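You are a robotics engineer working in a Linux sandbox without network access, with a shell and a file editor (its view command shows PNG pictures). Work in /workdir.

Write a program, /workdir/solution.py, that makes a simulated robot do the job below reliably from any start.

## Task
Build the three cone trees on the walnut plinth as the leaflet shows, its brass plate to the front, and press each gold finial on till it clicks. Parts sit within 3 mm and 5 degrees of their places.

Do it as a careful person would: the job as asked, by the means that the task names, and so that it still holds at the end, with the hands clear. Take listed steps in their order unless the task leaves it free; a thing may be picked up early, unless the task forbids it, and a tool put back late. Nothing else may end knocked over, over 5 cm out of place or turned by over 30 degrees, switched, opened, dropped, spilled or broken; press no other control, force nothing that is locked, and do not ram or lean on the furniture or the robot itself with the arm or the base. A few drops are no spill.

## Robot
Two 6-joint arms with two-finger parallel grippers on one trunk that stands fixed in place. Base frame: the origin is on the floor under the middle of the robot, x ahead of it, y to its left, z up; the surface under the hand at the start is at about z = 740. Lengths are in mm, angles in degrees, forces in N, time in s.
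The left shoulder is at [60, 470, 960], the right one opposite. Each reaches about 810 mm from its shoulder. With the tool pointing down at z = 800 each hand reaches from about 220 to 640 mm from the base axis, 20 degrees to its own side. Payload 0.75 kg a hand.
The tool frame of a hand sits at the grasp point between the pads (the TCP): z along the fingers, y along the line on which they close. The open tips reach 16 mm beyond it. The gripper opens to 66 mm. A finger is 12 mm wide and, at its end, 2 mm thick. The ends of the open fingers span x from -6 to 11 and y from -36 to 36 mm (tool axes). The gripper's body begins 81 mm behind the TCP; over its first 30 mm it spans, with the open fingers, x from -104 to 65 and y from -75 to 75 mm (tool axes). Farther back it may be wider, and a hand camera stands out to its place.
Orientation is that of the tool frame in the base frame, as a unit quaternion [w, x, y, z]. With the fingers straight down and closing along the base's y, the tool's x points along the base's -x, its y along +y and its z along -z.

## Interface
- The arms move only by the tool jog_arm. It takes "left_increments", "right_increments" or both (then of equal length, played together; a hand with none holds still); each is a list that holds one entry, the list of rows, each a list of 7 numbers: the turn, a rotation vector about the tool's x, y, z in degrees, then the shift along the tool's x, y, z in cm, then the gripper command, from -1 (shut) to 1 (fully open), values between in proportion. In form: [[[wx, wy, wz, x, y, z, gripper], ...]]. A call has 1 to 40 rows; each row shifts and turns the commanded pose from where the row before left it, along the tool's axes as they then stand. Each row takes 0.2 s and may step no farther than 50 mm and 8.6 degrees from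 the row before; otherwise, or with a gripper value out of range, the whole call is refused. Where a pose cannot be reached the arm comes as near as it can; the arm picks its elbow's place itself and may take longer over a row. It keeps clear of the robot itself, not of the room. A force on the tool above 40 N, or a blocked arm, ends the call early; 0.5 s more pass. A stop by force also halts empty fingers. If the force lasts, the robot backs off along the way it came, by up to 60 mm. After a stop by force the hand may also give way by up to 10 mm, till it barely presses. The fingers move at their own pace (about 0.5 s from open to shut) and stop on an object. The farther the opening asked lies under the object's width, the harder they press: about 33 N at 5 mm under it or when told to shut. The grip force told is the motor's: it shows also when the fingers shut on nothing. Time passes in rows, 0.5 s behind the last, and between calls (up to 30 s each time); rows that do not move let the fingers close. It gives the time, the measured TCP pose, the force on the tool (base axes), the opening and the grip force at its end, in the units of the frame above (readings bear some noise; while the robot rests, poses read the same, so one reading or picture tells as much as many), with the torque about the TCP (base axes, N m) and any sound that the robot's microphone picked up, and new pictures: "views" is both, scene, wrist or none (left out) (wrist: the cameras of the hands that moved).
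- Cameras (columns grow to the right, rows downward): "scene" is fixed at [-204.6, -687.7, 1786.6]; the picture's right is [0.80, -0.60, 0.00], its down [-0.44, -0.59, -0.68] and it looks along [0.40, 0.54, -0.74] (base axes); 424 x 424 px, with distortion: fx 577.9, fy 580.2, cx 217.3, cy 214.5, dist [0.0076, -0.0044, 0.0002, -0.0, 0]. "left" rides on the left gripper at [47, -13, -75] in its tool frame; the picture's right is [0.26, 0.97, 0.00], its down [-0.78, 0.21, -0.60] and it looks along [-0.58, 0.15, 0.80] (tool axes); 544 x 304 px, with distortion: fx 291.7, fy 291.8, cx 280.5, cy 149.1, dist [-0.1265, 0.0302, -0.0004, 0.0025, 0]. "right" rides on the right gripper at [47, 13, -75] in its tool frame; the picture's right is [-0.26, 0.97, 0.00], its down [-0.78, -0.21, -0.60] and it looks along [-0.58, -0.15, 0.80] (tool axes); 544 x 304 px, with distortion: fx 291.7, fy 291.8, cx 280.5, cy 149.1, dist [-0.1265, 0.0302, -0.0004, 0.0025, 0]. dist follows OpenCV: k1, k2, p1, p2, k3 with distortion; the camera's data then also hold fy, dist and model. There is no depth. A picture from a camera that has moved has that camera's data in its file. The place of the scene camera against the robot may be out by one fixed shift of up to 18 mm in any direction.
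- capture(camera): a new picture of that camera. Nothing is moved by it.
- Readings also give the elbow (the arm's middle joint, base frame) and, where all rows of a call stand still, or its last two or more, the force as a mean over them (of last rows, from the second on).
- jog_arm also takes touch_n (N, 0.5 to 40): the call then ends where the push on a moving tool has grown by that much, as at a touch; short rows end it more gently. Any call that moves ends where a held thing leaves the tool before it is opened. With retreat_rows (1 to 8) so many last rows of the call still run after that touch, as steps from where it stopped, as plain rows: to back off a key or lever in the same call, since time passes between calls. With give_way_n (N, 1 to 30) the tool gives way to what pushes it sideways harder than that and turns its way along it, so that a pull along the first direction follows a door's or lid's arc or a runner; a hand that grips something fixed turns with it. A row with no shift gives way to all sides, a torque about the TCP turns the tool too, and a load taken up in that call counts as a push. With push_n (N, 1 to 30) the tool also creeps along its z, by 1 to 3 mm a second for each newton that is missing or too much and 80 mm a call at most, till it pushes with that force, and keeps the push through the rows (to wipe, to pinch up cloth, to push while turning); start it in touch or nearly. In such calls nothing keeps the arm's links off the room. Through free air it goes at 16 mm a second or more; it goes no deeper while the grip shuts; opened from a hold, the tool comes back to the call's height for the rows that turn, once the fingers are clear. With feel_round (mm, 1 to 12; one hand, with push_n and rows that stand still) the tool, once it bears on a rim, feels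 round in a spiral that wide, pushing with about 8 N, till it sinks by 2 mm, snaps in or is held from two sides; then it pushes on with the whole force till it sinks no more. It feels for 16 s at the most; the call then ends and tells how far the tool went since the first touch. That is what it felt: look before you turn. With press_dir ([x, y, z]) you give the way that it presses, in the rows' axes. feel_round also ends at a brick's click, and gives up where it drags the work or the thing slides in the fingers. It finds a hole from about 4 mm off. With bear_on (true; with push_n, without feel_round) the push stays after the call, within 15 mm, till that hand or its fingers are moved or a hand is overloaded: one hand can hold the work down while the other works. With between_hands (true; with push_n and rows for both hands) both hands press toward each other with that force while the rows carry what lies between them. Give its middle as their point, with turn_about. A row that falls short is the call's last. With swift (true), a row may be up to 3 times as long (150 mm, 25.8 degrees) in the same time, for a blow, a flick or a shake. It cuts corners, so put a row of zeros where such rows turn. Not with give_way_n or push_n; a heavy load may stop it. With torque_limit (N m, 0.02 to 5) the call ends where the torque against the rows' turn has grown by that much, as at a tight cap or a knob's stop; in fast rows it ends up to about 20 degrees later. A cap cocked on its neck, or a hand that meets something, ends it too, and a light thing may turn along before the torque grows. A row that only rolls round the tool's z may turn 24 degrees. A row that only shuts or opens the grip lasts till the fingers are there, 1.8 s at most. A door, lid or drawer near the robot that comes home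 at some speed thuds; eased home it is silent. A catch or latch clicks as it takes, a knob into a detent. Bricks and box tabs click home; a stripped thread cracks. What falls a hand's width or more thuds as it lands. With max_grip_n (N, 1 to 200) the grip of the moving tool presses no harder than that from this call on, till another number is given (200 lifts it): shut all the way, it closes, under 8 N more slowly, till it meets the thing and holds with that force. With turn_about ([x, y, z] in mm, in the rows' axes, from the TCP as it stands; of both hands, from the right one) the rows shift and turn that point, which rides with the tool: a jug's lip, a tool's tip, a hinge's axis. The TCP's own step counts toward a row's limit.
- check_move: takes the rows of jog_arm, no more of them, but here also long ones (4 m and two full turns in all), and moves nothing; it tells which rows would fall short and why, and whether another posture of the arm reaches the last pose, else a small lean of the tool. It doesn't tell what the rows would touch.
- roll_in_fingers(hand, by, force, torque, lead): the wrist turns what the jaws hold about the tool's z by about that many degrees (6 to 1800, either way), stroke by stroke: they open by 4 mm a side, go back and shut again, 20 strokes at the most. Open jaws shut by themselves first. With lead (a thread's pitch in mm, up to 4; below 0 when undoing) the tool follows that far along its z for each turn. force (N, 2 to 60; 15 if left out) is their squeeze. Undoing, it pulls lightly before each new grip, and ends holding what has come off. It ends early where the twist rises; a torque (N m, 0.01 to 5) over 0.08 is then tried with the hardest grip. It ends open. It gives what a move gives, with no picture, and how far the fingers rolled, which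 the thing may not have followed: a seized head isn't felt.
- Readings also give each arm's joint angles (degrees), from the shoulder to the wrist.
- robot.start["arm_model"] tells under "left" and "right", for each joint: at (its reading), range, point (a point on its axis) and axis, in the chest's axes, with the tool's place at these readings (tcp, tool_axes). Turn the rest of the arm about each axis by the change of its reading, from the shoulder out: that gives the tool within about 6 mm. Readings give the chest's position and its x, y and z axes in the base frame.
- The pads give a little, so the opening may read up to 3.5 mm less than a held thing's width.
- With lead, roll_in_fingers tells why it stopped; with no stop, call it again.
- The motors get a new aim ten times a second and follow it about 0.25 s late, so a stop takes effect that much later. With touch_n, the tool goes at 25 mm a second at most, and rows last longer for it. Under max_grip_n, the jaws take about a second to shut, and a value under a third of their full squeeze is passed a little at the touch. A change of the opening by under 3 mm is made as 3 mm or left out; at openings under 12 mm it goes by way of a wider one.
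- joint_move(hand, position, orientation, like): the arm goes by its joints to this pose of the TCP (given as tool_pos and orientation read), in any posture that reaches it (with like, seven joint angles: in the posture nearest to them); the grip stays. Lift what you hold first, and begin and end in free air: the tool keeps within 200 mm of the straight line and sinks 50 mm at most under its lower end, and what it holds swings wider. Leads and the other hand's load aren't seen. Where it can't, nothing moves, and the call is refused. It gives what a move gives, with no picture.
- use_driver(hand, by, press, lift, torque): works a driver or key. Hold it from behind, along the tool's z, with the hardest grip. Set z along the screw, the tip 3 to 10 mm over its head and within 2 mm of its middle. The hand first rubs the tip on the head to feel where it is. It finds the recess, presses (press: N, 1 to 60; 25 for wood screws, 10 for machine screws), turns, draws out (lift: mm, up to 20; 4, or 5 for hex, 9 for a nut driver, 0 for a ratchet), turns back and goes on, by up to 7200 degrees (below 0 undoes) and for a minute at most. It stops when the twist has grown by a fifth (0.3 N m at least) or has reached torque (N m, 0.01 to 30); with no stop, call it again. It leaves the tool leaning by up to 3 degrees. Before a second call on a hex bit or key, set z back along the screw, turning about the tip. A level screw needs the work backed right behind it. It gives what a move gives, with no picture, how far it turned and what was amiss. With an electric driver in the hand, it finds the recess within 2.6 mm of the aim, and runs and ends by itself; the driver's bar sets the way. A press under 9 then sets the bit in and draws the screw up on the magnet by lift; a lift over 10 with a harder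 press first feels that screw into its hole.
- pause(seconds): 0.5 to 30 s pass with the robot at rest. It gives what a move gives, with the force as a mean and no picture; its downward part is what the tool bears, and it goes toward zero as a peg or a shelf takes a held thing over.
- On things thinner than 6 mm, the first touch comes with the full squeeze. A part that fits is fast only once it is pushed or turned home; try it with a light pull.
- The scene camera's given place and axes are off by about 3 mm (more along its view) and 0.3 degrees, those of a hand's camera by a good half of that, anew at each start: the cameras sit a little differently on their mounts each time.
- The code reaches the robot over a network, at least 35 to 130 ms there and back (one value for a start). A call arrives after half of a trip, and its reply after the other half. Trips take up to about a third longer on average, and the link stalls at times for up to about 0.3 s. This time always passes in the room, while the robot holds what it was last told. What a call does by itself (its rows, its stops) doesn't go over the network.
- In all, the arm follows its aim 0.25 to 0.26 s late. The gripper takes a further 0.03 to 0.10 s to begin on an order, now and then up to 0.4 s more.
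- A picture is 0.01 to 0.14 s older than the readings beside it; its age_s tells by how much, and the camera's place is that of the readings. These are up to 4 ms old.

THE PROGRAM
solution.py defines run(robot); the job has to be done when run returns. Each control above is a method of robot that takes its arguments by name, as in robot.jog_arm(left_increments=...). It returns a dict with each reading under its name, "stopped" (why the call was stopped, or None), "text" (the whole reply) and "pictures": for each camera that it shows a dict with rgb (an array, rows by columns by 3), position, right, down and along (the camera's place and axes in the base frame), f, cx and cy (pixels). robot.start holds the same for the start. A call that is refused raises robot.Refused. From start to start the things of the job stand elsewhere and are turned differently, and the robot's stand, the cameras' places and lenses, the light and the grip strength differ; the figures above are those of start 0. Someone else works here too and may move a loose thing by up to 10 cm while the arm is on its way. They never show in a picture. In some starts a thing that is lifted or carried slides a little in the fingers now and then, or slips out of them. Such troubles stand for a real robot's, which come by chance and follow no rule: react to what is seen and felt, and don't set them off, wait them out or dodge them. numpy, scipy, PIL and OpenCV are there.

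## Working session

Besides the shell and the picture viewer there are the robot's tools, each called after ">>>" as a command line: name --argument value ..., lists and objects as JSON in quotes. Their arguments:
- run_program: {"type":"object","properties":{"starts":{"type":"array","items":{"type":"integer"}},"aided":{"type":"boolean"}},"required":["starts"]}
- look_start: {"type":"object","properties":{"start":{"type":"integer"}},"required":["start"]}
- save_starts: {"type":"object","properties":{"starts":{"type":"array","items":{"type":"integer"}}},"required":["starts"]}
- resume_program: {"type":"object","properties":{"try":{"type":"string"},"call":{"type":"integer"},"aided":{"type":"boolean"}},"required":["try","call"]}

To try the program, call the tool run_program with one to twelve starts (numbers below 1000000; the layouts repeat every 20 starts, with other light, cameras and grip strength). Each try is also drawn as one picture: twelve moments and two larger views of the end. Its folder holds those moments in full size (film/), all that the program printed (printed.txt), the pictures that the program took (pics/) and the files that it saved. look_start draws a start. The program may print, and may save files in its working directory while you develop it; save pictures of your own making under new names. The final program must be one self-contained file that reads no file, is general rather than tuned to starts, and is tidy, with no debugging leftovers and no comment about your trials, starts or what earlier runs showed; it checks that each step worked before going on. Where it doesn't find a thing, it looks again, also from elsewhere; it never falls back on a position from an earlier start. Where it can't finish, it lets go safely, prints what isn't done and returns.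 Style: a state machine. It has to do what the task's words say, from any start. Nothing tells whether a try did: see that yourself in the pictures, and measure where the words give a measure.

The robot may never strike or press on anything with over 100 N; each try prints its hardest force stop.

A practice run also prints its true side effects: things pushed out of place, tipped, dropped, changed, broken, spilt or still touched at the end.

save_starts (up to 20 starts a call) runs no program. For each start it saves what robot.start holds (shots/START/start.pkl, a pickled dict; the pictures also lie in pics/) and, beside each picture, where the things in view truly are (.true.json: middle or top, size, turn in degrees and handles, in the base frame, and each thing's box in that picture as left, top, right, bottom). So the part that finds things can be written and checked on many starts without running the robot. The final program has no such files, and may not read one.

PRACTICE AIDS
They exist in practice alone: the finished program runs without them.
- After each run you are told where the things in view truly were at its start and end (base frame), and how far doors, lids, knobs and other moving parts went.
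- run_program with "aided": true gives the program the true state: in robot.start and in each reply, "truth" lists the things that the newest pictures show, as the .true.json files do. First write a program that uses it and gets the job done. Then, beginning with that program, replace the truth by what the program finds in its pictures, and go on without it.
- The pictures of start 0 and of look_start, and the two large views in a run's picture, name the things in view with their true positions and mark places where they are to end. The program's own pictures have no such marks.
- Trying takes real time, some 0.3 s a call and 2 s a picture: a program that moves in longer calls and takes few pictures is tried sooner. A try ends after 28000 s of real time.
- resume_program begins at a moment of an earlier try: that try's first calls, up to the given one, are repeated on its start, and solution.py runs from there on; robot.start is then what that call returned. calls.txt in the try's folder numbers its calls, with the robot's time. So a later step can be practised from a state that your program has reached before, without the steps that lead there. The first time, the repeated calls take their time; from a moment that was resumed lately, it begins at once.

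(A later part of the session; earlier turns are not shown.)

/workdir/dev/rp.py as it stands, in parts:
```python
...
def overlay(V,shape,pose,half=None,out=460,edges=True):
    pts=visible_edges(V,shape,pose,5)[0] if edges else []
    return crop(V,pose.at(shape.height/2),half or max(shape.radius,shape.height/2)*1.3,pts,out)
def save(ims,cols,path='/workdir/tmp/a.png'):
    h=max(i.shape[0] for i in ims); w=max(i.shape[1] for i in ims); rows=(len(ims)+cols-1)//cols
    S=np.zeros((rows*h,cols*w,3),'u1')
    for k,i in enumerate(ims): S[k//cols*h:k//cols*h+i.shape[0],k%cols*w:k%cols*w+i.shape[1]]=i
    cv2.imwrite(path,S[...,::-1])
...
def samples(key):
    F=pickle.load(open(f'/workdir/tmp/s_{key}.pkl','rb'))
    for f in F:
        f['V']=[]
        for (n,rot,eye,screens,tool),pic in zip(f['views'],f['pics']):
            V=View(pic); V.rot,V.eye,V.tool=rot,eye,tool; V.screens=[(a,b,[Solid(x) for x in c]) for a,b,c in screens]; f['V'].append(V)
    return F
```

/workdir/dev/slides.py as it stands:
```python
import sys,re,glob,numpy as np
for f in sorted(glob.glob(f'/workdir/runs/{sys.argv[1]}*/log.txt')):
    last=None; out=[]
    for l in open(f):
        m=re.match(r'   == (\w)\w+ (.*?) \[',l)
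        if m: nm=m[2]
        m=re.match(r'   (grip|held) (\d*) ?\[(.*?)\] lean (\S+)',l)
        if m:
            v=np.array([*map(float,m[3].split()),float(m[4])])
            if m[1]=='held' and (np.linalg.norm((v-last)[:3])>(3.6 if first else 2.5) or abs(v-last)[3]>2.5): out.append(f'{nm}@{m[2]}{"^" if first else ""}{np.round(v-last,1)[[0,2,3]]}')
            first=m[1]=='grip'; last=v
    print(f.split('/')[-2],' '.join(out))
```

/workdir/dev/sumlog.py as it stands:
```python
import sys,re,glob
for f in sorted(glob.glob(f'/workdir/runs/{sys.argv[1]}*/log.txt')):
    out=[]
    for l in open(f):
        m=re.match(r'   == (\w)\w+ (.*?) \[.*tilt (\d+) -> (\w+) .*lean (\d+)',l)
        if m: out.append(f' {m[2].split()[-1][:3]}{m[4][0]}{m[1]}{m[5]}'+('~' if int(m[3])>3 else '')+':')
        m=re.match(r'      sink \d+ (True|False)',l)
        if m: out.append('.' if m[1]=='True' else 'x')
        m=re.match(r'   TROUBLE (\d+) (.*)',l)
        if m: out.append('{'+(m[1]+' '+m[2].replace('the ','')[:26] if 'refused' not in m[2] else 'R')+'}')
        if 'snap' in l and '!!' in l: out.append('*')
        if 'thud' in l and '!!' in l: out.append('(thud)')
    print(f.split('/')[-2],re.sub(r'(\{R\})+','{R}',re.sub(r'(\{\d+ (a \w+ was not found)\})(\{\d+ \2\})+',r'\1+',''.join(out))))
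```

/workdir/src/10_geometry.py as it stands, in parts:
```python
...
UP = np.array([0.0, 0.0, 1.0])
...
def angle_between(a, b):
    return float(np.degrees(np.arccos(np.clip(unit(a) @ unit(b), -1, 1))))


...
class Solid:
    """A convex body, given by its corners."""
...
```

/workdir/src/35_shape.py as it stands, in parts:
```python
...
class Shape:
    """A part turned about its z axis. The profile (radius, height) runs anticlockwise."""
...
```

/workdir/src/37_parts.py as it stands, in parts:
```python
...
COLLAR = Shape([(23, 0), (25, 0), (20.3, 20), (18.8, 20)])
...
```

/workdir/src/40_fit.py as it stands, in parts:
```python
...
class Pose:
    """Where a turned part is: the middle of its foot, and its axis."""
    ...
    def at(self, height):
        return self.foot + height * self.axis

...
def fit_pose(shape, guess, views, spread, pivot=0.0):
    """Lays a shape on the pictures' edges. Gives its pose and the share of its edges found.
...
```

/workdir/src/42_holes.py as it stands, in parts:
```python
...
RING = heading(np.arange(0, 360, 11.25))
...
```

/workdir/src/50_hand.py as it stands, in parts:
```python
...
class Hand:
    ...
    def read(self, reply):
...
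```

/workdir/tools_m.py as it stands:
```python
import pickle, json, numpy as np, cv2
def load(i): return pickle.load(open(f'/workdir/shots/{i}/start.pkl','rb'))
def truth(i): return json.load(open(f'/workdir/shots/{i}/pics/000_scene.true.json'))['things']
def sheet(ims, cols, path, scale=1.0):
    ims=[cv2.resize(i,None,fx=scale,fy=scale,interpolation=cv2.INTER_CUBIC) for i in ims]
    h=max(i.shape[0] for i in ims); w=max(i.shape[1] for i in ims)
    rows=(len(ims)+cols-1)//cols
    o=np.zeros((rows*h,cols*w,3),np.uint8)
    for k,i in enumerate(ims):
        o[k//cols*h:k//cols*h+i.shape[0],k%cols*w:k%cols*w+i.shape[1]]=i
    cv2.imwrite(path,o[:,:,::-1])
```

View /workdir/start0/pics/000_scene.png

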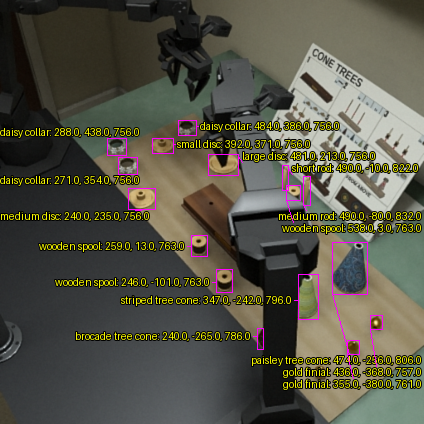

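```bash
cd /workdir; python3 dev/sumlog.py 023 | sed 's/.*dis[0-9N][lr][0-9]*~\?:[^ ]* con/con/' | cut -c1-900; echo; grep -n -A400 "== .* collar" runs/023_start44/log.txt | grep -v "  go " | cut -c1-230 | head -150
```

```text
con1r25:.. con2r25:.. con0r10:.. col1l35:{721 left arm stopped early: st} col2l25:.. col1l35:.x{838 collar is not in its place} fin0r10:.{925 finial did not click}{R}
con1r25:{R}.x con0r10:.. con2r35:.. col1l35:{R}
con1r35:.. con0r10:.. con2r45:{R}x{640 striped cone did not go al}.x col1l25:{R}.. col0l25:.. col2l35:.x{823 a finial was not found} fin1r25:x.* fin0r10:.* fin2r45~:{R}{1010 tree was not seen}.. fin2r45:{1024 finial is no longer where } fin2r45:x.(thud){1121 right arm stopped early: s}{R}
con1r35:.. con0r10:{R}(thud){712 right arm stopped early: s}{761 a cone was not found}+
con0l35:.. con1r35:.. con2l35:.. col0l25:.x col2l25~:.x{661 collar is not in its place}{710 a collar was not found}+
con0l35:.. con1r45:.x con2l45:.. col2l25:..{685 collar is not in its place}{734 a collar was not found}+

427:   == left collar [505.9 454.3 746. ] tilt 0 -> 1 None lean 25 q [ -7.2  33.5 106.6  39.6  35.  -99.8]
428-[718 t1006 c61] approach
431-   fit approach d [ 1.   0.6 -0.3] foot [506.9 454.7 745.7] tilt 0.9 sup 0.48 T[513.0, 451.0, 756.0] 0
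432-[722 t1018 c61] grasp
433-   grip [4.3 0.  6.7] lean 24.2 open 51.2 y off -2.0
434-[727 t1027 c61] carry
435-   held 728 [3.4 1.4 6.7] lean 24.0 side 0.6 sup 0.37 open 51.2 mid [510.1 454.9 798.6] T[516.0, 450.0, 798.0] 0
436-[728 t1027 c61] sight
438-   held 730 [ 6.  -0.1  5.8] lean 29.0 side 0.4 sup 0.30 open 51.2 mid [407.2 100.2 927.1] T[411.0, 94.0, 926.0] 24
439-   TROUBLE 730 a move was refused: row 9 steps farther than a row can; nothing moved
440-[730 t1032 c61] recover
441-[731 t1034 c61] carry
442-   held 732 [ 6.2 -0.1  5.7] lean 29.2 side 0.4 sup 0.30 open 51.2 mid [407.2 100.4 927.1] T[411.0, 94.0, 926.0] 24
443-[732 t1034 c62] sight
445-   held 734 [ 1.6  1.  12.8] lean 24.2 side 0.5 sup 0.40 open 51.2 mid [372.7  -8.6 946.4] T[374.0, -9.0, 951.0] 7
447-   held 736 [ 1.3  1.1 13.2] lean 24.3 side 0.3 sup 0.39 open 51.2 mid [351.2  28.8 943.1] T[355.0, 31.0, 947.0] 2
448-   fit see_mark d [-0.6  0.4 -0.4] foot [399.7  39.3 933.1] tilt 1.7 sup 0.51 T[355.0, 31.0, 947.0] 2
449-[736 t1041 c62] mate
451-   held 738 [ 1.1  1.3 13.1] lean 25.2 side 0.5 sup 0.42 open 51.2 mid [401.1  38.4 961.8] T[401.0, 38.0, 966.0] 1
452-      sink 747 True 791:(-0.1 -0.8 -2.7) 949:(0.7 -1.0 -3.7) 937:(1.0 0.1 0.5) 930:(0.0 -0.2 -8.1) 922:(0.8 0.2 -2.0) 914:(-1.3 -0.0 -7.7) 906:(0.8 0.3 -1.7) 898:(-0.4 1.5 -7.4) 890:(-0.1 0.2 -1.5) 882:(-0.2 0.1 -7.5)
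453-      sink 749 True 872:(1.5 0.6 -0.1) 869:(1.0 -1.5 -1.3)
454-[749 t1055 c62] release
455-   fit see_seated d [ 0.8 -2.4 -0.2] foot [401.6  39.7 869.9] tilt 3.0 sup 0.36 T[403.0, 39.0, 883.0] 0
456-[753 t1060 c62] choose
457:   == left collar [415.1 431.4 745.9] tilt 0 -> 0 None lean 25 q [  -6.5   26.3  122.1   41.7   36.4 -122.4]
458-[753 t1060 c63] approach
461-   fit approach d [ 1.8 -0.5 -0. ] foot [416.9 430.8 745.9] tilt 0.4 sup 0.45 T[423.0, 427.0, 756.0] 0
462-[757 t1068 c63] grasp
463-   grip [3.6 0.  6.9] lean 24.7 open 49.9 y off -1.4
464-[762 t1076 c63] carry
465-   held 763 [ 2.   1.1 11.5] lean 25.2 side 0.5 sup 0.37 open 49.9 mid [418.5 426.1 793.2] T[424.0, 426.0, 796.0] 1
466-[763 t1076 c63] sight
468-   held 765 [ 1.9  1.  11.7] lean 25.2 side 0.8 sup 0.35 open 49.9 mid [341.4  -7.4 909.6] T[346.0, -8.0, 914.0] 15
470-   held 767 [ 1.8  1.2 11.9] lean 25.2 side 0.4 sup 0.32 open 49.9 mid [343.9 -89.2 898.6] T[346.0, -89.0, 903.0] 2
471-   fit see_mark d [-0.7  1.9 -0.8] foot [403.2 -63.1 892.9] tilt 1.2 sup 0.56 T[346.0, -89.0, 903.0] 2
472-[767 t1086 c63] mate
474-   held 769 [ 2.   1.1 11.6] lean 25.2 side 0.4 sup 0.36 open 49.9 mid [402.  -63.3 919.9] T[403.0, -64.0, 924.0] 1
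475-      sink 779 True 791:(-1.6 -1.8 -4.6) 909:(0.0 0.2 -1.2) 900:(0.7 0.1 1.2) 893:(-0.3 -0.2 -2.1) 885:(0.3 -0.5 -1.5) 877:(0.4 -0.1 -1.8) 869:(-0.2 1.1 -2.7) 861:(0.2 -0.1 -1.7) 853:(0.3 0.2 -1.2) 845:(0.4 0.3 -1.4) 837:(0.5 
476-      sink 784 True 834:(0.0 0.1 -0.9) 831:(-0.6 -0.9 -1.0) 829:(-0.8 -0.7 0.1) 826:(0.5 -2.5 1.8) 825:(0.4 -1.6 3.2)
477-[784 t1103 c64] release
478-   fit see_seated d [ 0.5 -1.7 -1.7] foot [402.7 -64.  828.4] tilt 2.0 sup 0.35 T[405.0, -64.0, 843.0] 0
479-[788 t1108 c64] choose
480:   == left collar [297.6 413.9 745.7] tilt 0 -> 2 None lean 35 q [  -5.    26.8  128.2   28.    53.2 -158.3]
481-[788 t1108 c64] approach
483-   fit approach d [ 1.9  0.9 -0.2] foot [299.5 414.8 745.5] tilt 0.2 sup 0.43 T[306.0, 410.0, 756.0] 0
484-[791 t1116 c64] grasp
485-   grip [3.7 0.  7.6] lean 35.8 open 49.9 y off -0.4
486-[796 t1124 c64] carry
487-   held 797 [ 0.   0.9 13.2] lean 35.9 side -0.1 sup 0.47 open 49.9 mid [295.6 407.6 796.6] T[304.0, 409.0, 799.0] 0
488-[797 t1124 c64] sight
490-   held 799 [-0.3  1.  13.9] lean 36.1 side -0.0 sup 0.42 open 49.9 mid [411.  202.5 910.1] T[416.0, 202.0, 915.0] 23
492-   held 801 [-0.1  1.  13.7] lean 36.1 side 0.0 sup 0.44 open 49.9 mid [371.8 134.2 952.3] T[375.0, 136.0, 956.0] 5
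493-   fit see_mark d [-1.2 -1.8 -2. ] foot [399.5 143.6 913.1] tilt 0.5 sup 0.52 T[375.0, 136.0, 956.0] 5
494-[801 t1131 c65] mate
496-   held 803 [-0.2  1.  13.6] lean 36.1 side -0.1 sup 0.48 open 49.9 mid [398.4 143.4 949.1] T[401.0, 145.0, 952.0] 1
497-      sink 813 True 791:(-0.8 -1.2 -1.9) 929:(-0.3 0.3 -1.3) 920:(-0.0 0.2 -1.2) 912:(-0.5 0.3 -0.6) 904:(-0.5 -0.3 -1.4) 896:(-1.3 -0.2 -1.1) 888:(-0.7 0.4 -1.7) 880:(-0.8 0.8 -1.9) 872:(-0.6 0.8 -1.7) 864:(0.3 1.2 -1.8) 856:
498-      sink 819 False 852:(-0.9 -0.4 -0.7) 850:(0.1 -0.2 0.0) 847:(0.3 -0.1 2.1) 845:(0.7 -2.1 4.2) 845:(1.1 -2.7 4.2) 845:(0.8 -2.1 4.1)
499-[819 t1150 c65] release
500-   fit see_seated d [ 0.8 -2.5  0.1] foot [401.6 143.8 850.4] tilt 2.1 sup 0.33 T[405.0, 145.0, 863.0] 0
501-[823 t1155 c65] choose
502-   TROUBLE 823 a finial was not found
503-[823 t1155 c65] recover
504-[825 t1158 c65] survey
530-   fit see_seated d [-1.6  2.6 -2. ] foot [401.2 -59.6 889.5] tilt 1.2 sup 0.25 T[405.0, -64.0, 843.0] 0
531-   fit see_seated d [-1.  -0.9 -2.5] foot [399.7  41.9 929.2] tilt 0.6 sup 0.24 T[403.0, 39.0, 883.0] 0
532-   fit see_seated d [-0.4  0.4  1.5] foot [400.  147.  913.2] tilt 1.1 sup 0.19 T[405.0, 145.0, 863.0] 0
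533-   stock 3 [('finia', 314, -327, 746, 0), ('finia', 493, -326, 746, 0), ('finia', 397, -315, 757, 90)] holes [402.6 -62.2 774.  400.9  42.7 774.2 400.6 146.7 774.2]
534-[872 t1238 c74] choose
535-   == right finial [ 493.3 -325.7  746.3] tilt 0 -> 1 None lean 25 q [  9.8  33.6 106.2  37.2  34.2 -92.2]
536-[872 t1238 c75] approach
538-   fit approach d [0.6 1.6 0.4] foot [ 493.9 -324.2  746.7] tilt 0.2 sup 0.61 T[495.0, -330.0, 761.0] 0
539-[875 t1251 c75] grasp
540-   grip [ 4.4  0.  10.2] lean 25.3 open 21.8 y off 1.6
541-[883 t1261 c75] carry
542-   held 884 [5.3 0.3 7.4] lean 26.6 side -0.4 sup 0.70 open 21.8 mid [ 492.4 -325.9  805.5] T[495.0, -330.0, 803.0] 0
543-[884 t1261 c75] sight
545-   held 886 [5.2 0.3 7.4] lean 26.3 side -0.5 sup 0.61 open 21.8 mid [384.5  -5.  908.2] T[389.0, -8.0, 905.0] 9
547-   held 888 [5.3 0.4 7.3] lean 26.5 side -0.5 sup 0.59 open 21.8 mid [354.4  73.  958.9] T[359.0, 70.0, 956.0] 2
548-   fit see_mark d [1.1 4.3 0.2] foot [401.   43.4 933.3] tilt 1.2 sup 0.43 T[359.0, 70.0, 956.0] 2
549-[888 t1269 c75] mate
551-   held 890 [5.3 0.4 7.3] lean 26.5 side -0.5 sup 0.68 open 21.8 mid [399.4  46.1 971.5] T[404.0, 43.0, 968.0] 1
552-      sink 897 False 792:(-1.8 0.5 -3.4) 952:(1.5 1.0 -3.2) 949:(1.2 0.2 -2.9) 947:(0.1 1.3 -0.4) 944:(1.5 0.2 2.5) 941:(2.3 1.6 4.8) 940:(0.2 1.5 5.6) 940:(-0.3 1.1 5.6)
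553-      sink 903 True 947:(-1.7 -1.9 -1.9) 952:(-2.3 -3.4 -6.7) 949:(-2.2 -3.0 -3.6) 947:(-0.3 -0.6 -1.0) 943:(0.1 -0.1 -1.0) 941:(-0.1 0.4 -1.2)
554-      push 3.0 z 956.6 [-0.9 -0.7 -3.9] [-3.8 -5.4  3.7] 21.8
555-      !! 905 None ['heard: snap']
556-      push 4.5 z 955.5 [-0.1  0.5 -1.1] [ 3.2  5.8 11.3] 21.8
557-[905 t1286 c75] release
558-   fit see_seated d [-0.8  0.9  3.4] foot [399.9  43.3 935.1] tilt 1.4 sup 0.78 T[404.0, 40.0, 948.0] 1
559-[909 t1291 c75] choose
560-   == right finial [ 313.5 -326.9  746.5] tilt 0 -> 0 None lean 10 q [ 24.   17.  135.7  18.2  26.7 -94.5]
561-[909 t1291 c76] approach
563-   fit approach d [-0.2  1.4  0.2] foot [ 313.3 -325.5  746.6] tilt 0.1 sup 0.44 T[404.0, 40.0, 948.0] 1
564-[912 t1296 c76] grasp
565-   grip [3.3 0.  8.7] lean 9.9 open 21.6 y off -0.4
566-[917 t1304 c76] carry
567-   held 918 [4.6 0.3 5.7] lean 9.0 side -0.3 sup 0.68 open 21.6 mid [ 311.2 -326.4  807.9] T[404.0, 40.0, 948.0] 1
568-[918 t1304 c76] sight
570-   held 920 [4.3 0.2 5.8] lean 12.7 side -1.2 sup 0.58 open 21.6 mid [351.5 -34.5 891.2] T[404.0, 40.0, 948.0] 1
572-   held 922 [4.4 0.2 5.9] lean 12.6 side -1.4 sup 0.55 open 21.6 mid [392.3 -97.4 896.2] T[404.0, 40.0, 948.0] 1
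573-   fit see_mark d [-0.7  2.9 -0.2] foot [402.5 -60.4 892.7] tilt 0.4 sup 0.53 T[404.0, 40.0, 948.0] 1
574-[922 t1310 c76] mate
576-   held 924 [4.3 0.2 5.8] lean 12.4 side -1.1 sup 0.63 open 21.6 mid [401.3 -60.1 931.2] T[404.0, 40.0, 948.0] 1
577-      sink 931 True 792:(-1.5 0.9 -1.9) 912:(-0.2 1.1 -0.1) 909:(0.0 0.5 -0.1) 906:(-0.0 0.1 1.6) 905:(-0.1 0.4 0.2) 903:(0.9 0.7 0.1) 900:(0.5 0.3 0.1) 898:(0.0 0.4 -0.3)
578-      push 3.0 z 915.5 [ 0.2  0.1 -0.6] [1.5 2.3 7.7] 21.6
579-      push 4.5 z 915.1 [-0.2 -0.7 -0.4] [-2.8 -1.9  8. ] 21.6
580-      push 6.0 z 915.0 [-0.3 -0.7 -0.1] [ 0.5  0.9 11.7] 21.6
581-      push 7.5 z 914.3 [-0.6 -0.6 -0.7] [-2.  -1.1 12.4] 21.6
582-      push 9.0 z 913.6 [-0.4 -0.6 -0.7] [ 2.9  4.2 16. ] 21.1
583-      push 10.5 z 913.4 [-0.1 -0.7 -0.2] [-1.7 -1.1 14.1] 21.1
584-      push 12.0 z 913.0 [ 1.  -2.  -0.4] [-1.8 -1.3 15.2] 21.1
585-      push 13.5 z 912.6 [ 1.  -2.1 -0.4] [-0.2  0.2 18. ] 21.1
586-      !! 940 None ['heard: snap']
587-      push 15.0 z 907.9 [-0.8 -2.8 -4.7] [-1.2 -2.2 16.4] 21.1
588-[940 t1326 c76] release
589-   fit see_seated d [0.3 1.2 2.7] foot [402.6 -61.2 894.2] tilt 1.4 sup 0.59 T[404.0, 40.0, 948.0] 1
590-[944 t1332 c77] choose
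591-   == right finial [ 397.  -314.9  757.3] tilt 90 -> 2 None lean 45 q [  3.   29.  137.9 101.9  39.9  19. ]
592-[944 t1332 c77] approach
594-   fit approach d [-0.3 -0.7  0.1] foot [ 396.9 -315.7  757.4] tilt 90.3 sup 0.76 T[404.0, 40.0, 948.0] 1
595-[947 t1340 c77] grasp
596-   grip [1.5 0.  9.4] lean 45.1 open 21.8 y off -2.1
597-[952 t1347 c77] carry
598-   held 953 [2.1 0.1 9.4] lean 45.1 side 0.0 sup 0.65 open 21.8 mid [ 391.2 -328.3  800.3] T[404.0, 40.0, 948.0] 1
599-[953 t1347 c77] sight
601-   held 955 [2.5 0.2 8.4] lean 43.9 side -0.3 sup 0.61 open 21.8 mid [414.5 108.6 947.5] T[404.0, 40.0, 948.0] 1
602-   TROUBLE 955 a move was refused: row 5 steps farther than a row can; nothing moved
603-[955 t1356 c77] recover
604-[956 t1357 c77] carry
605-   held 957 [2.6 0.3 8.2] lean 43.9 side -0.3 sup 0.62 open 21.8 mid [414.4 108.4 947.4] T[404.0, 40.0, 948.0] 1
606-[957 t1357 c77] sight
607-   TROUBLE 957 a move was refused: row 6 steps farther than a row can; nothing moved
608-[957 t1357 c77] recover
609-[958 t1359 c77] survey
624-   held 984 [2.6 0.3 8.1] lean 43.8 side -0.4 sup 0.67 open 21.8 mid [ 235.2 -471.4 1030.7] T[404.0, 40.0, 948.0] 1
626-   held 986 [2.6 0.2 8.4] lean 43.8 side -0.4 sup 0.63 open 21.8 mid [ 324.1 -309.7 1058.1] T[404.0, 40.0, 948.0] 1
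628-   held 988 [2.6 0.3 8.1] lean 43.8 side -0.3 sup 0.69 open 21.8 mid [ 479.7 -155.7 1008.9] T[404.0, 40.0, 948.0] 1
630-   held 990 [2.6 0.3 8.2] lean 43.9 side -0.3 sup 0.71 open 21.8 mid [ 219.5 -126.6 1028.1] T[404.0, 40.0, 948.0] 1
632-   held 992 [2.6 0.3 8.1] lean 44.0 side -0.2 sup 0.53 open 21.8 mid [ 278.4 -138.5 1063.5] T[404.0, 40.0, 948.0] 1
634-   held 994 [2.6 0.3 8.1] lean 43.8 side -0.3 sup 0.63 open 21.8 mid [ 310.4 -210.2 1065.4] T[404.0, 40.0, 948.0] 1
636-   held 996 [2.6 0.3 8.2] lean 44.0 side -0.1 sup 0.60 open 21.8 mid [ 301.3 -160.  1033.7] T[404.0, 40.0, 948.0] 1
638-   held 998 [2.6 0.3 8.2] lean 43.9 side -0.3 sup 0.70 open 21.8 mid [ 352.7 -142.6 1034.4] T[404.0, 40.0, 948.0] 1
640-   held 1000 [2.5 0.3 8.3] lean 43.9 side -0.3 sup 0.48 open 21.8 mid [ 461.  -159.8 1032.2] T[404.0, 40.0, 948.0] 1
642-   held 1002 [2.6 0.3 8.2] lean 43.9 side -0.2 sup 0.71 open 21.8 mid [ 471.6 -500.8 1058.7] T[404.0, 40.0, 948.0] 1
644-   held 1004 [2.6 0.2 8.1] lean 43.9 side -0.2 sup 0.64 open 21.8 mid [ 300.8 -504.4 1014. ] T[404.0, 40.0, 948.0] 1
646-   stock 0 [] holes [402.6 -62.2 774.  400.9  42.7 774.2 400.6 146.7 774.2]
647-[1005 t1441 c85] carry
648-   held 1006 [2.6 0.3 8.1] lean 43.9 side -0.3 sup 0.71 open 21.8 mid [ 277.4 -480.4 1063.2] T[404.0, 40.0, 948.0] 1
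649-[1006 t1441 c85] sight
651-   held 1008 [2.6 0.3 8.1] lean 43.8 side -0.3 sup 0.66 open 21.8 mid [355.2 168.  924.6] T[404.0, 40.0, 948.0] 1
653-   held 1010 [2.6 0.3 8.2] lean 43.9 side -0.3 sup 0.62 open 21.8 mid [390.3 128.7 941.3] T[404.0, 40.0, 948.0] 1
```

```bash
cd /workdir; grep -n -B14 -A6 "left the tool" runs/023_start4*/log.txt | grep -v "sink\|stock" | cut -c1-230; python3 dev/slides.py 023 | head -60
```

```text
runs/023_start41/log.txt-390-[703 t951 c60] release
runs/023_start41/log.txt-391-   fit see_seated d [-0.9 -1.1 -0.1] foot [ 413.8 -215.7  810.9] tilt 0.1 sup 0.69 T[404.0, -216.0, 851.0] 0
runs/023_start41/log.txt-392-[707 t955 c60] choose
runs/023_start41/log.txt-393-   == left collar [545.6 108.5 745.8] tilt 0 -> 1 None lean 35 q [ 31.2  50.2  76.5  40.7  32.6 -74.6]
runs/023_start41/log.txt-394-[707 t955 c61] approach
runs/023_start41/log.txt-395-      go right 1 [ -4.8 -26.4 113.9   4.9  96.   -2. ] miss [-2.3  1.1  0.1]
runs/023_start41/log.txt-396-      go left 1 [ 28.1  40.1  85.4  39.1  35.4 -75.4] miss [ 1.2  2.7 -4.7]
runs/023_start41/log.txt-397-   fit approach d [-1.   0.6 -0. ] foot [544.7 109.2 745.7] tilt 0.5 sup 0.31 T[540.0, 107.0, 756.0] 0
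runs/023_start41/log.txt-398-[711 t965 c61] grasp
runs/023_start41/log.txt-399-   grip [2.4 0.  9.7] lean 35.4 open 50.4 y off 0.9
runs/023_start41/log.txt-400-[719 t975 c61] carry
runs/023_start41/log.txt-401-   held 720 [-0.4  0.4 12.7] lean 36.7 side 0.2 sup 0.43 open 51.0 mid [545.  105.8 796.7] T[538.0, 106.0, 798.0] 0
runs/023_start41/log.txt-402-[720 t975 c61] sight
runs/023_start41/log.txt:403:      !! 721 stopped in row 3 (left hand): the held thing left the tool; the commanded pose is now the measured one []
runs/023_start41/log.txt:404:   TROUBLE 721 the left arm stopped early: stopped in row 3 (left hand): the held thing left the tool; the commanded pose is now the measured one
runs/023_start41/log.txt-405-[721 t978 c61] recover
runs/023_start41/log.txt-406-[724 t982 c61] survey
runs/023_start41/log.txt-407-      go left 1 [ -2.7 -27.7 114.9  -1.8  91.9  -5.2] miss [-2.2  2.4 -1. ]
runs/023_start41/log.txt-408-      go left 1 [  3.8 -29.  122.   -4.6  96.4  -8.5] miss [-4.2 -0.3 -0.4]
runs/023_start41/log.txt-409-      go left 1 [ 28.    2.2  88.9   5.5 107.2  26. ] miss [-4.1 -0.8 -4. ]
runs/023_start41/log.txt-410-      go left 1 [ 34.9  34.3  49.    6.6  94.7 103.3] miss [ 1.3 -3.7 -4.2]
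--
runs/023_start45/log.txt-411-      go right 2 [52.9 33.4 74.   1.1 85.2 11.5] miss [-0.3 -0.1 -3.9]
runs/023_start45/log.txt-412-   held 705 [3.2 0.1 6.3] lean 9.2 side 0.2 sup 0.64 open 31.7 mid [ 324.3 -105.2  872.9] T[322.0, -109.0, 873.0] 22
runs/023_start45/log.txt-413-   fit see_mark d [ 2.6 -0.5 -0.5] foot [357.2 -62.8 843.4] tilt 0.8 sup 0.58 T[322.0, -109.0, 873.0] 22
runs/023_start45/log.txt-414-[705 t1039 c73] mate
runs/023_start45/log.txt-415-   TROUBLE 705 a move was refused: row 9 steps farther than a row can; nothing moved
runs/023_start45/log.txt-416-[705 t1039 c73] recover
runs/023_start45/log.txt-417-[707 t1042 c73] carry
runs/023_start45/log.txt-418-   held 708 [3.1 0.1 6.3] lean 9.1 side 0.2 sup 0.62 open 31.7 mid [ 323.4 -102.4  974.5] T[321.0, -106.0, 975.0] 22
runs/023_start45/log.txt-419-[708 t1042 c73] sight
runs/023_start45/log.txt-420-      go right 2 [ 58.5  29.5  75.1   1.2  67.  -12.2] miss [-0.2 -0.3 -4.5]
runs/023_start45/log.txt-421-   held 710 [3.4 0.2 6.2] lean 9.5 side 0.0 sup 0.59 open 31.7 mid [325.8 -22.5 897.7] T[324.0, -26.0, 898.0] 0
runs/023_start45/log.txt-422-   TROUBLE 710 a move was refused: row 6 steps farther than a row can; nothing moved
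runs/023_start45/log.txt-423-[710 t1046 c73] recover
runs/023_start45/log.txt-424-[711 t1048 c73] survey
runs/023_start45/log.txt:425:      !! 712 stopped in row 11 (right hand): the held thing left the tool; the commanded pose is now the measured one ['heard: thud']
runs/023_start45/log.txt:426:   TROUBLE 712 the right arm stopped early: stopped in row 11 (right hand): the held thing left the tool; the commanded pose is now the measured one
runs/023_start45/log.txt-427-[712 t1052 c74] recover
runs/023_start45/log.txt-428-[714 t1054 c74] survey
runs/023_start45/log.txt-429-      go right 1 [ -2.6 -26.1 113.9  -0.7  93.3  -2.7] miss [ 0.5  0.2 -1.3]
runs/023_start45/log.txt-430-      go left 1 [  1.8 -26.8 120.7  -0.5  96.2 -10.1] miss [ 1.2  0.5 -1.9]
runs/023_start45/log.txt-431-      go left 1 [ 25.5   3.8  86.6   9.7 108.2  25. ] miss [ 1.9 -0.7 -3.2]
runs/023_start45/log.txt-432-      go left 1 [ 32.9  35.2  47.7  10.8  95.7 101.8] miss [ 0.8 -1.7 -8.3]
023_start41 spool@313^[2.1 9.4 0.2] medium disc@391^[-5.1  2.1  0.2] small disc@561^[-5.9  4.6  0.5] collar@720^[-2.8  3.   1.3] collar@781^[-5.4  5.9  0.5] collar@787[-1.6  1.1 -3.6] collar@815^[-5.7  7.   1.9] collar@819[ 2.4  1.8 -0.4]
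023_start42 medium rod@112^[ 0.3  1.1 -2.6] paisley cone@638^[-3.5  2.4 -1.8] collar@754^[-1.5  5.4  1.5] collar@767[ 3.6 -6.2  2.7] collar@773[-3.6  5.4 -1. ]
023_start44 short rod@98^[ 0.9 -0.7 -3.2] collar@730[ 2.6 -0.9  5. ] collar@734[-4.6  7.1 -5. ] collar@763^[-1.6  4.6  0.5] collar@797^[-3.7  5.6  0.1] finial@920[-0.3  0.1  3.7]
023_start45 medium rod@66[ 1.   2.6 -3. ] spool@260[-1.  -0.6  5.8] spool@286[ 0.5  0.9 -3.2]
023_start47 long rod@102[-0.4  0.3 -3.1] spool@289^[-2.6 -4.2  0.1] collar@635^[-1.6  5.5  1.5]
023_start49 collar@662[-1.3  5.5 -3.3]
```

```bash
cd /workdir; cat dev/t23.py; cat dev/mk_samples.py; cat dev/lib.py; ls -la tmp/s_*.pkl; nproc; free -m
```

```text
exec(open('/workdir/dev/rp.py').read())
T=tape('022_start29'); data=[]
for n,nm,g in ((321,'large disc',[4.6,0,8.4]),(323,'large disc',[4.6,0,8.4]),(327,'large disc',[4.6,0,8.4]),(366,'small disc',[2.9,0,6.5]),(370,'small disc',[2.9,0,6.5]),(372,'small disc',[2.9,0,6.5]),(418,'medium disc',[3.2,0,8.6]),(420,'medium disc',[3.2,0,8.6]),(424,'medium disc',[3.2,0,8.6])):
    S=state('022_start29',n); V=hview(T,S,n).from_tool(); k=kind_of(nm); ax=UP@attitude(0,35.3)
    data.append((k,V,Pose(np.array(g)-k.grip*ax,ax),IN_HAND))
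for n,nm,f in ((315,'large disc',[511.4,408.1,746]),(360,'small disc',[397.8,349.2,746.3]),(409,'medium disc',[287.9,334.7,746]),(356,'large disc',[405.8,91,808]),(406,'small disc',[406.7,-11.8,808.2]),(452,'medium disc',[405.7,195,807.5])):
    S=state('022_start29',n); data.append((kind_of(nm),hview(T,S,n),Pose(f),(1,1,1,.3,.3,0)))
def shape(R,p):
    dr,t,a,b,h,hub,bore=p
    return Shape([(bore,0),(R+dr,0),(R+dr,t),(R-a,t),(R-b,h),(hub,h),(hub,20),(bore,20)])
def score(p,show=False):
    sh={R:shape(R,p) for R in (29.5,34.5,39.5)}; out=[fit_pose(sh[k.shape.radius],g,[V],sp,k.grip) for k,V,g,sp in data]
    if show:
        for (k,*_),(q,s) in zip(data,out): print(k.name,q.at(k.grip),'%.2f'%s)
    return np.mean([s for _,s in out])
p=np.array([0,3.2,6,7.5,8,11,5.25]); best=score(p); print(best)
for st in (1,.5,.5,.25):
    for i in range(7):
        for sg in (1,-1):
            while 1:
                q=p.copy(); q[i]+=sg*st*(1 if i<5 else .4); s=score(q)
                if s>best+.001: best,p=s,q
                else: break
    print(p,best)
score(p,True)
exec(open('/workdir/dev/rp.py').read())
OUT=[]
for run in sys.argv[1:]:
    T=tape_of(run); F=fits(run); last=None
    for f in F:
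        if f['who']=='look' and f['spread'][0]>2: continue
        if len(f['views'])>2 or not f['views']: continue
        f['pics']=[T[v[0]][2]['pictures'][T[v[0]][1]['camera']] for v in f['views']]; OUT.append(f)
import collections; print(collections.Counter((f['name'].split()[-1],f['who']) for f in OUT))
for key in {f['name'].split()[-1] for f in OUT}: pickle.dump([f for f in OUT if f['name'].split()[-1]==key],open(f'/workdir/tmp/s_{key}.pkl','wb'))
import pickle,glob,sys,time
sys.path.insert(0,'/workdir'); sys.path.insert(0,'/workdir/dev')
for f in sorted(glob.glob('/workdir/src/*.py')): exec(compile(open(f).read(),f,'exec'))
from tools_m import sheet
np.set_printoptions(precision=2,suppress=True,linewidth=170)
STARTS=(21,23,27,28,29,33,35,38)
def survey(st): return pickle.load(open(f'/workdir/runs/017_start{st}/out.pkl','rb'))
def truths(L):
    T=[]
    for h,r in L:
        for t in r['truth']:
            if not any(t['name']==u['name'] and np.linalg.norm(np.subtract(t['centre'],u['centre']))<5 for u in T): T.append(t)
    return T
def crop(V,P,half,pts,out=460,gain=True,cols=None):
    c=V.project(np.array(P,float)); s=V.focal[0]/((np.array(P)-V.eye)@V.rot)[2]; w=half*s; z=out/(2*w)
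    M=np.array([[z,0,out/2-z*c[0]],[0,z,out/2-z*c[1]]]); im=cv2.warpAffine(V.rgb,M,(out,out),flags=cv2.INTER_CUBIC)
    if gain: im=np.clip((im/max(np.percentile(im,97),1))**.8*235,0,255).astype('u1')
    for k,p in enumerate(V.project(pts) if len(pts) else []):
        u=M@[*p,1]
        if abs(u).max()<5000: cv2.circle(im,(int(u[0]*8),int(u[1]*8)),8,(0,255,255) if cols is None else cols[k],-1,cv2.LINE_AA,3)
    return im
def nominal_mounts():
    from tools_m import load
    out={}
    for h in ('left','right'):
        Rs=[];ps=[]
        for i in range(20):
            s=load(i); w,x,y,z=s[h+'_orientation']; R=Rotation.from_quat([x,y,z,w]).as_matrix(); V=View(s['pictures'][h]); Rs.append(R.T@V.rot); ps.append(R.T@(V.eye-s[h+'_tool_pos']))
        out[h]=(Rotation.from_matrix(Rs).mean().as_matrix(),np.mean(ps,0))
    return out
import os
if not os.path.exists('/workdir/tmp/mounts.pkl'): pickle.dump(nominal_mounts(),open('/workdir/tmp/mounts.pkl','wb'))
MOUNTS=pickle.load(open('/workdir/tmp/mounts.pkl','rb'))
def survey_views(st,cal=None):
    L=survey(st); K={h:Kinematics(1 if h=='right' else -1) for h in MOUNTS}
    for h in K:
        K[h].mount=MOUNTS[h]
        if cal is not None: K[h].cal=cal[h]
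    return [HandView(r['pictures'][h],K[h],66) for h,r in L],K,truths(L)
def tape(run):
    f=open(glob.glob(f'/workdir/runs/{run}*/tape.pkl')[0],'rb'); out=[]
    try:
        while 1: out.append(pickle.load(f))
    except EOFError: pass
    return out
def told(r,h):
    w,x,y,z=r[h+'_orientation']; return Rotation.from_quat([x,y,z,w]).as_matrix(),np.array(r[h+'_tool_pos'],float)
def cmd_track(T,h):
    k=Kinematics(1 if h=='right' else -1); R,p=told(T[0],h); out=[]
    for n,(name,a,r) in enumerate(T[1:],1):
        if name=='jog_arm' and h+'_increments' in a:
            for row in a[h+'_increments'][0]:
                p=p+R@np.array(row[3:6])*10; R=R@turn(row[:3])
            out.append((n,k.read_joints(R,p),k.read_joints(*told(r,h)),len(a[h+'_increments'][0]),r))
    return out
def jac(k,q):
    R,p=k.read_pose(q); Rs,ps=k.read_pose(q+1e-3*np.eye(6))
    return np.vstack([(ps-p).T/1000,np.radians(turn_of(Rs@R.T)).T])/np.radians(1e-3)
def torques(r,h):
    k=Kinematics(1 if h=='right' else -1); q=k.read_joints(*told(r,h))
    return -jac(k,q).T@np.r_[r[h+'_force'],r[h+'_torque']]
-rw-r--r-- 1 agent agent 17971522 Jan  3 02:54 tmp/s_HOLE.pkl
-rw-r--r-- 1 agent agent 59025065 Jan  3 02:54 tmp/s_ROD_TOP.pkl
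-rw-r--r-- 1 agent agent 14992715 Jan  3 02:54 tmp/s_TENON.pkl
-rw-r--r-- 1 agent agent 35524629 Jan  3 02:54 tmp/s_collar.pkl
-rw-r--r-- 1 agent agent 61543219 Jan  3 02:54 tmp/s_cone.pkl
-rw-r--r-- 1 agent agent 58540385 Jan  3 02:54 tmp/s_disc.pkl
-rw-r--r-- 1 agent agent 21014967 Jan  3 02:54 tmp/s_finial.pkl
-rw-r--r-- 1 agent agent 55537762 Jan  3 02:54 tmp/s_rod.pkl
-rw-r--r-- 1 agent agent 91564626 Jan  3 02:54 tmp/s_spool.pkl
2
               total        used        free      shared  buff/cache   available
Mem:            3984         318        3703          13         172        3665
Swap:              0           0           0
```

```bash
cd /workdir; cat > dev/t30.py <<'E'
exec(open('/workdir/dev/rp.py').read())
F=samples('collar'); 
import collections; print(collections.Counter(f['who'] for f in F))
ims=[]
for who,cnt in (('approach',4),('look',4),('see_seated',4)):
    G=[f for f in F if f['who']==who]
    for f in G[::max(1,len(G)//cnt)][:cnt]:
        ims.append(overlay(f['V'][0],COLLAR,Pose(*f['pose']),half=34,out=380,edges=False)); print(who,f['run'],f['n'],'%.2f'%f['support'])
save(ims,4)
E
python3 dev/t30.py
```

```text
Counter({'look': 53, 'approach': 10, 'see_seated': 8})
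approach 023_start41 711 0.31
approach 023_start41 807 0.37
approach 023_start44 722 0.48
approach 023_start44 791 0.43
look 023_start41 720 0.35
look 023_start42 765 0.27
look 023_start42 814 0.43
look 023_start44 801 0.44
see_seated 023_start41 804 0.32
see_seated 023_start44 753 0.36
see_seated 023_start44 823 0.33
see_seated 023_start47 661 0.28
```

View /workdir/tmp/a.png

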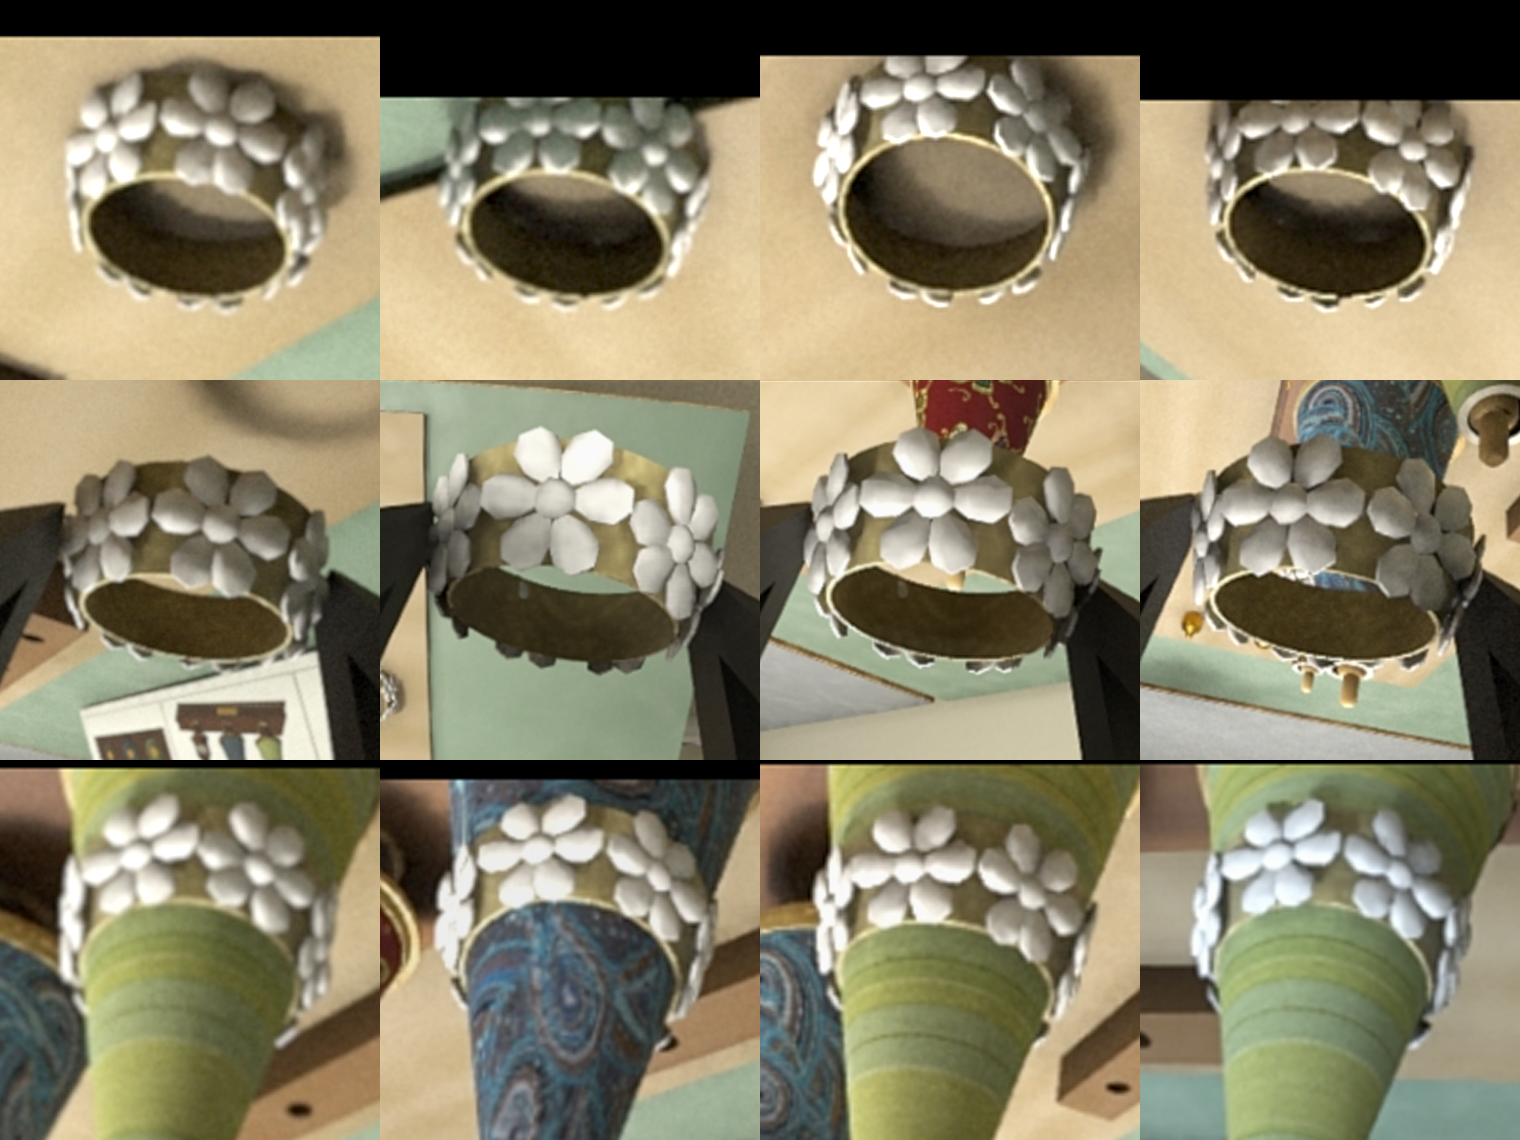

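```bash
cd /workdir; cat > dev/opt.py <<'E'
exec(open('/workdir/dev/rp.py').read())
def optimise(F,make,p,steps,show=True,rounds=(1,.5,.25)):
    def fitall(p):
        out=[]
        for f in F:
            sh=make(p,f); out.append(fit_pose(sh,Pose(*f['guess']),f['V'],f['spread'],f['pivot']))
        return out
    score=lambda p: np.mean([s for _,s in fitall(p)])
    p=np.array(p,float); best=score(p); print('start',best,flush=True)
    for st in rounds:
        for i in range(len(p)):
            if not steps[i]: continue
            for sg in (1,-1):
                while 1:
                    q=p.copy(); q[i]+=sg*st*steps[i]; s=score(q)
                    if s>best+.001: best,p=s,q
                    else: break
        print(p,best,flush=True)
    out=fitall(p)
    if show:
        for f,(q,s) in zip(F,out): print(f['run'][-2:],f['n'],f['who'],'d',q.at(f['pivot'])-Pose(*f['guess']).at(f['pivot']),'turn %.1f sup %.2f (was %.2f)'%(angle_between(q.axis,f['guess'][1]),s,f['support']))
    return p,out
def firsts(F):
    out=[];last=None
    for f in F:
        if f['who']!='look' or last is None or last['who']!='look': out.append(f)
        last=f
    return out
E
cat > dev/t31.py <<'E'
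exec(open('/workdir/dev/opt.py').read())
F=firsts(samples('collar'))
for f in F:
    if f['who']=='see_seated':
        g=Pose(*f['guess']); top=g.foot+61.2*UP; cone=Solid(np.vstack([top+8.6*RING, top-80*UP+27.5*RING]))
        for V in f['V']: V.screens=V.screens+[(np.eye(3),np.zeros(3),[Solid(np.vstack([top+7.3*RING, top-80*UP+26.2*RING]))])]
def make(p,f):
    a,b,c,d,h=p; return Shape([(a,0),(a+b,0),(c+d,h),(c,h)])
p,out=optimise(F,make,[23.5,1,18.9,1,20],[.6,.6,.4,.4,.6])
save([overlay(f['V'][0],make(p,f),q,half=34,out=380) for f,(q,s) in list(zip(F,out))[:12]],4)
E
time python3 dev/t31.py
```

```text
start 0.396469512328954
[22.9  1.  17.7  0.2 20. ] 0.514750900468177
[22.9  1.3 17.7  0.2 20.3] 0.5186665170221195
[22.9  1.3 17.8  0.1 20.3] 0.5302236751285477
41 711 approach d [ 0.81 -0.62 -0.19] turn 0.5 sup 0.60 (was 0.31)
41 720 look d [-0.74 -0.22  0.33] turn 0.2 sup 0.52 (was 0.35)
41 774 approach d [ 0.06 -1.06 -0.02] turn 0.3 sup 0.66 (was 0.32)
41 781 look d [-0.5  -0.14 -0.51] turn 0.0 sup 0.49 (was 0.29)
41 804 see_seated d [-1.21  1.45 -1.27] turn 3.2 sup 0.42 (was 0.32)
41 807 approach d [ 0.63  0.21 -0.2 ] turn 0.6 sup 0.65 (was 0.37)
41 815 look d [-0.52  0.24  0.33] turn 0.7 sup 0.45 (was 0.33)
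41 838 see_seated d [-1.08  0.69 -0.09] turn 1.6 sup 0.50 (was 0.29)
42 748 approach d [-1.49 -1.44 -0.34] turn 0.3 sup 0.63 (was 0.41)
42 754 look d [1.79 0.24 0.76] turn 0.5 sup 0.45 (was 0.29)
44 722 approach d [-0.3   2.06 -0.24] turn 0.4 sup 0.67 (was 0.48)
44 728 look d [0.87 0.43 0.84] turn 0.5 sup 0.46 (was 0.35)
44 753 see_seated d [-1.    0.28  0.53] turn 1.0 sup 0.60 (was 0.36)
44 757 approach d [ 0.79  0.49 -0.25] turn 0.2 sup 0.64 (was 0.45)
44 763 look d [1.05 0.47 0.85] turn 0.4 sup 0.50 (was 0.31)
44 788 see_seated d [-0.47  1.68  0.39] turn 1.6 sup 0.60 (was 0.35)
44 791 approach d [ 2.1  -0.41 -0.12] turn 0.3 sup 0.72 (was 0.43)
44 797 look d [0.16 0.17 0.59] turn 0.5 sup 0.53 (was 0.39)
44 823 see_seated d [-0.15  1.42  0.73] turn 0.9 sup 0.62 (was 0.33)
47 594 approach d [-0.33 -0.49  0.04] turn 0.5 sup 0.62 (was 0.42)
47 600 look d [1.38 0.6  0.68] turn 0.2 sup 0.36 (was 0.34)
47 626 see_seated d [-1.65 -1.26 -0.63] turn 3.5 sup 0.49 (was 0.33)
47 629 approach d [ 0.99 -1.82 -0.05] turn 0.4 sup 0.45 (was 0.32)
47 635 look d [ 0.37 -0.71  1.36] turn 1.4 sup 0.27 (was 0.32)
47 661 see_seated d [-0.95  1.88  1.55] turn 0.5 sup 0.45 (was 0.28)
49 654 approach d [-1.87  1.87 -0.33] turn 0.3 sup 0.62 (was 0.39)
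49 660 look d [1.01 0.75 0.7 ] turn 0.2 sup 0.45 (was 0.25)
49 685 see_seated d [-1.43  1.18 -0.31] turn 2.5 sup 0.41 (was 0.27)
real	0m21.483s
user	0m40.576s
sys	0m0.325s
```

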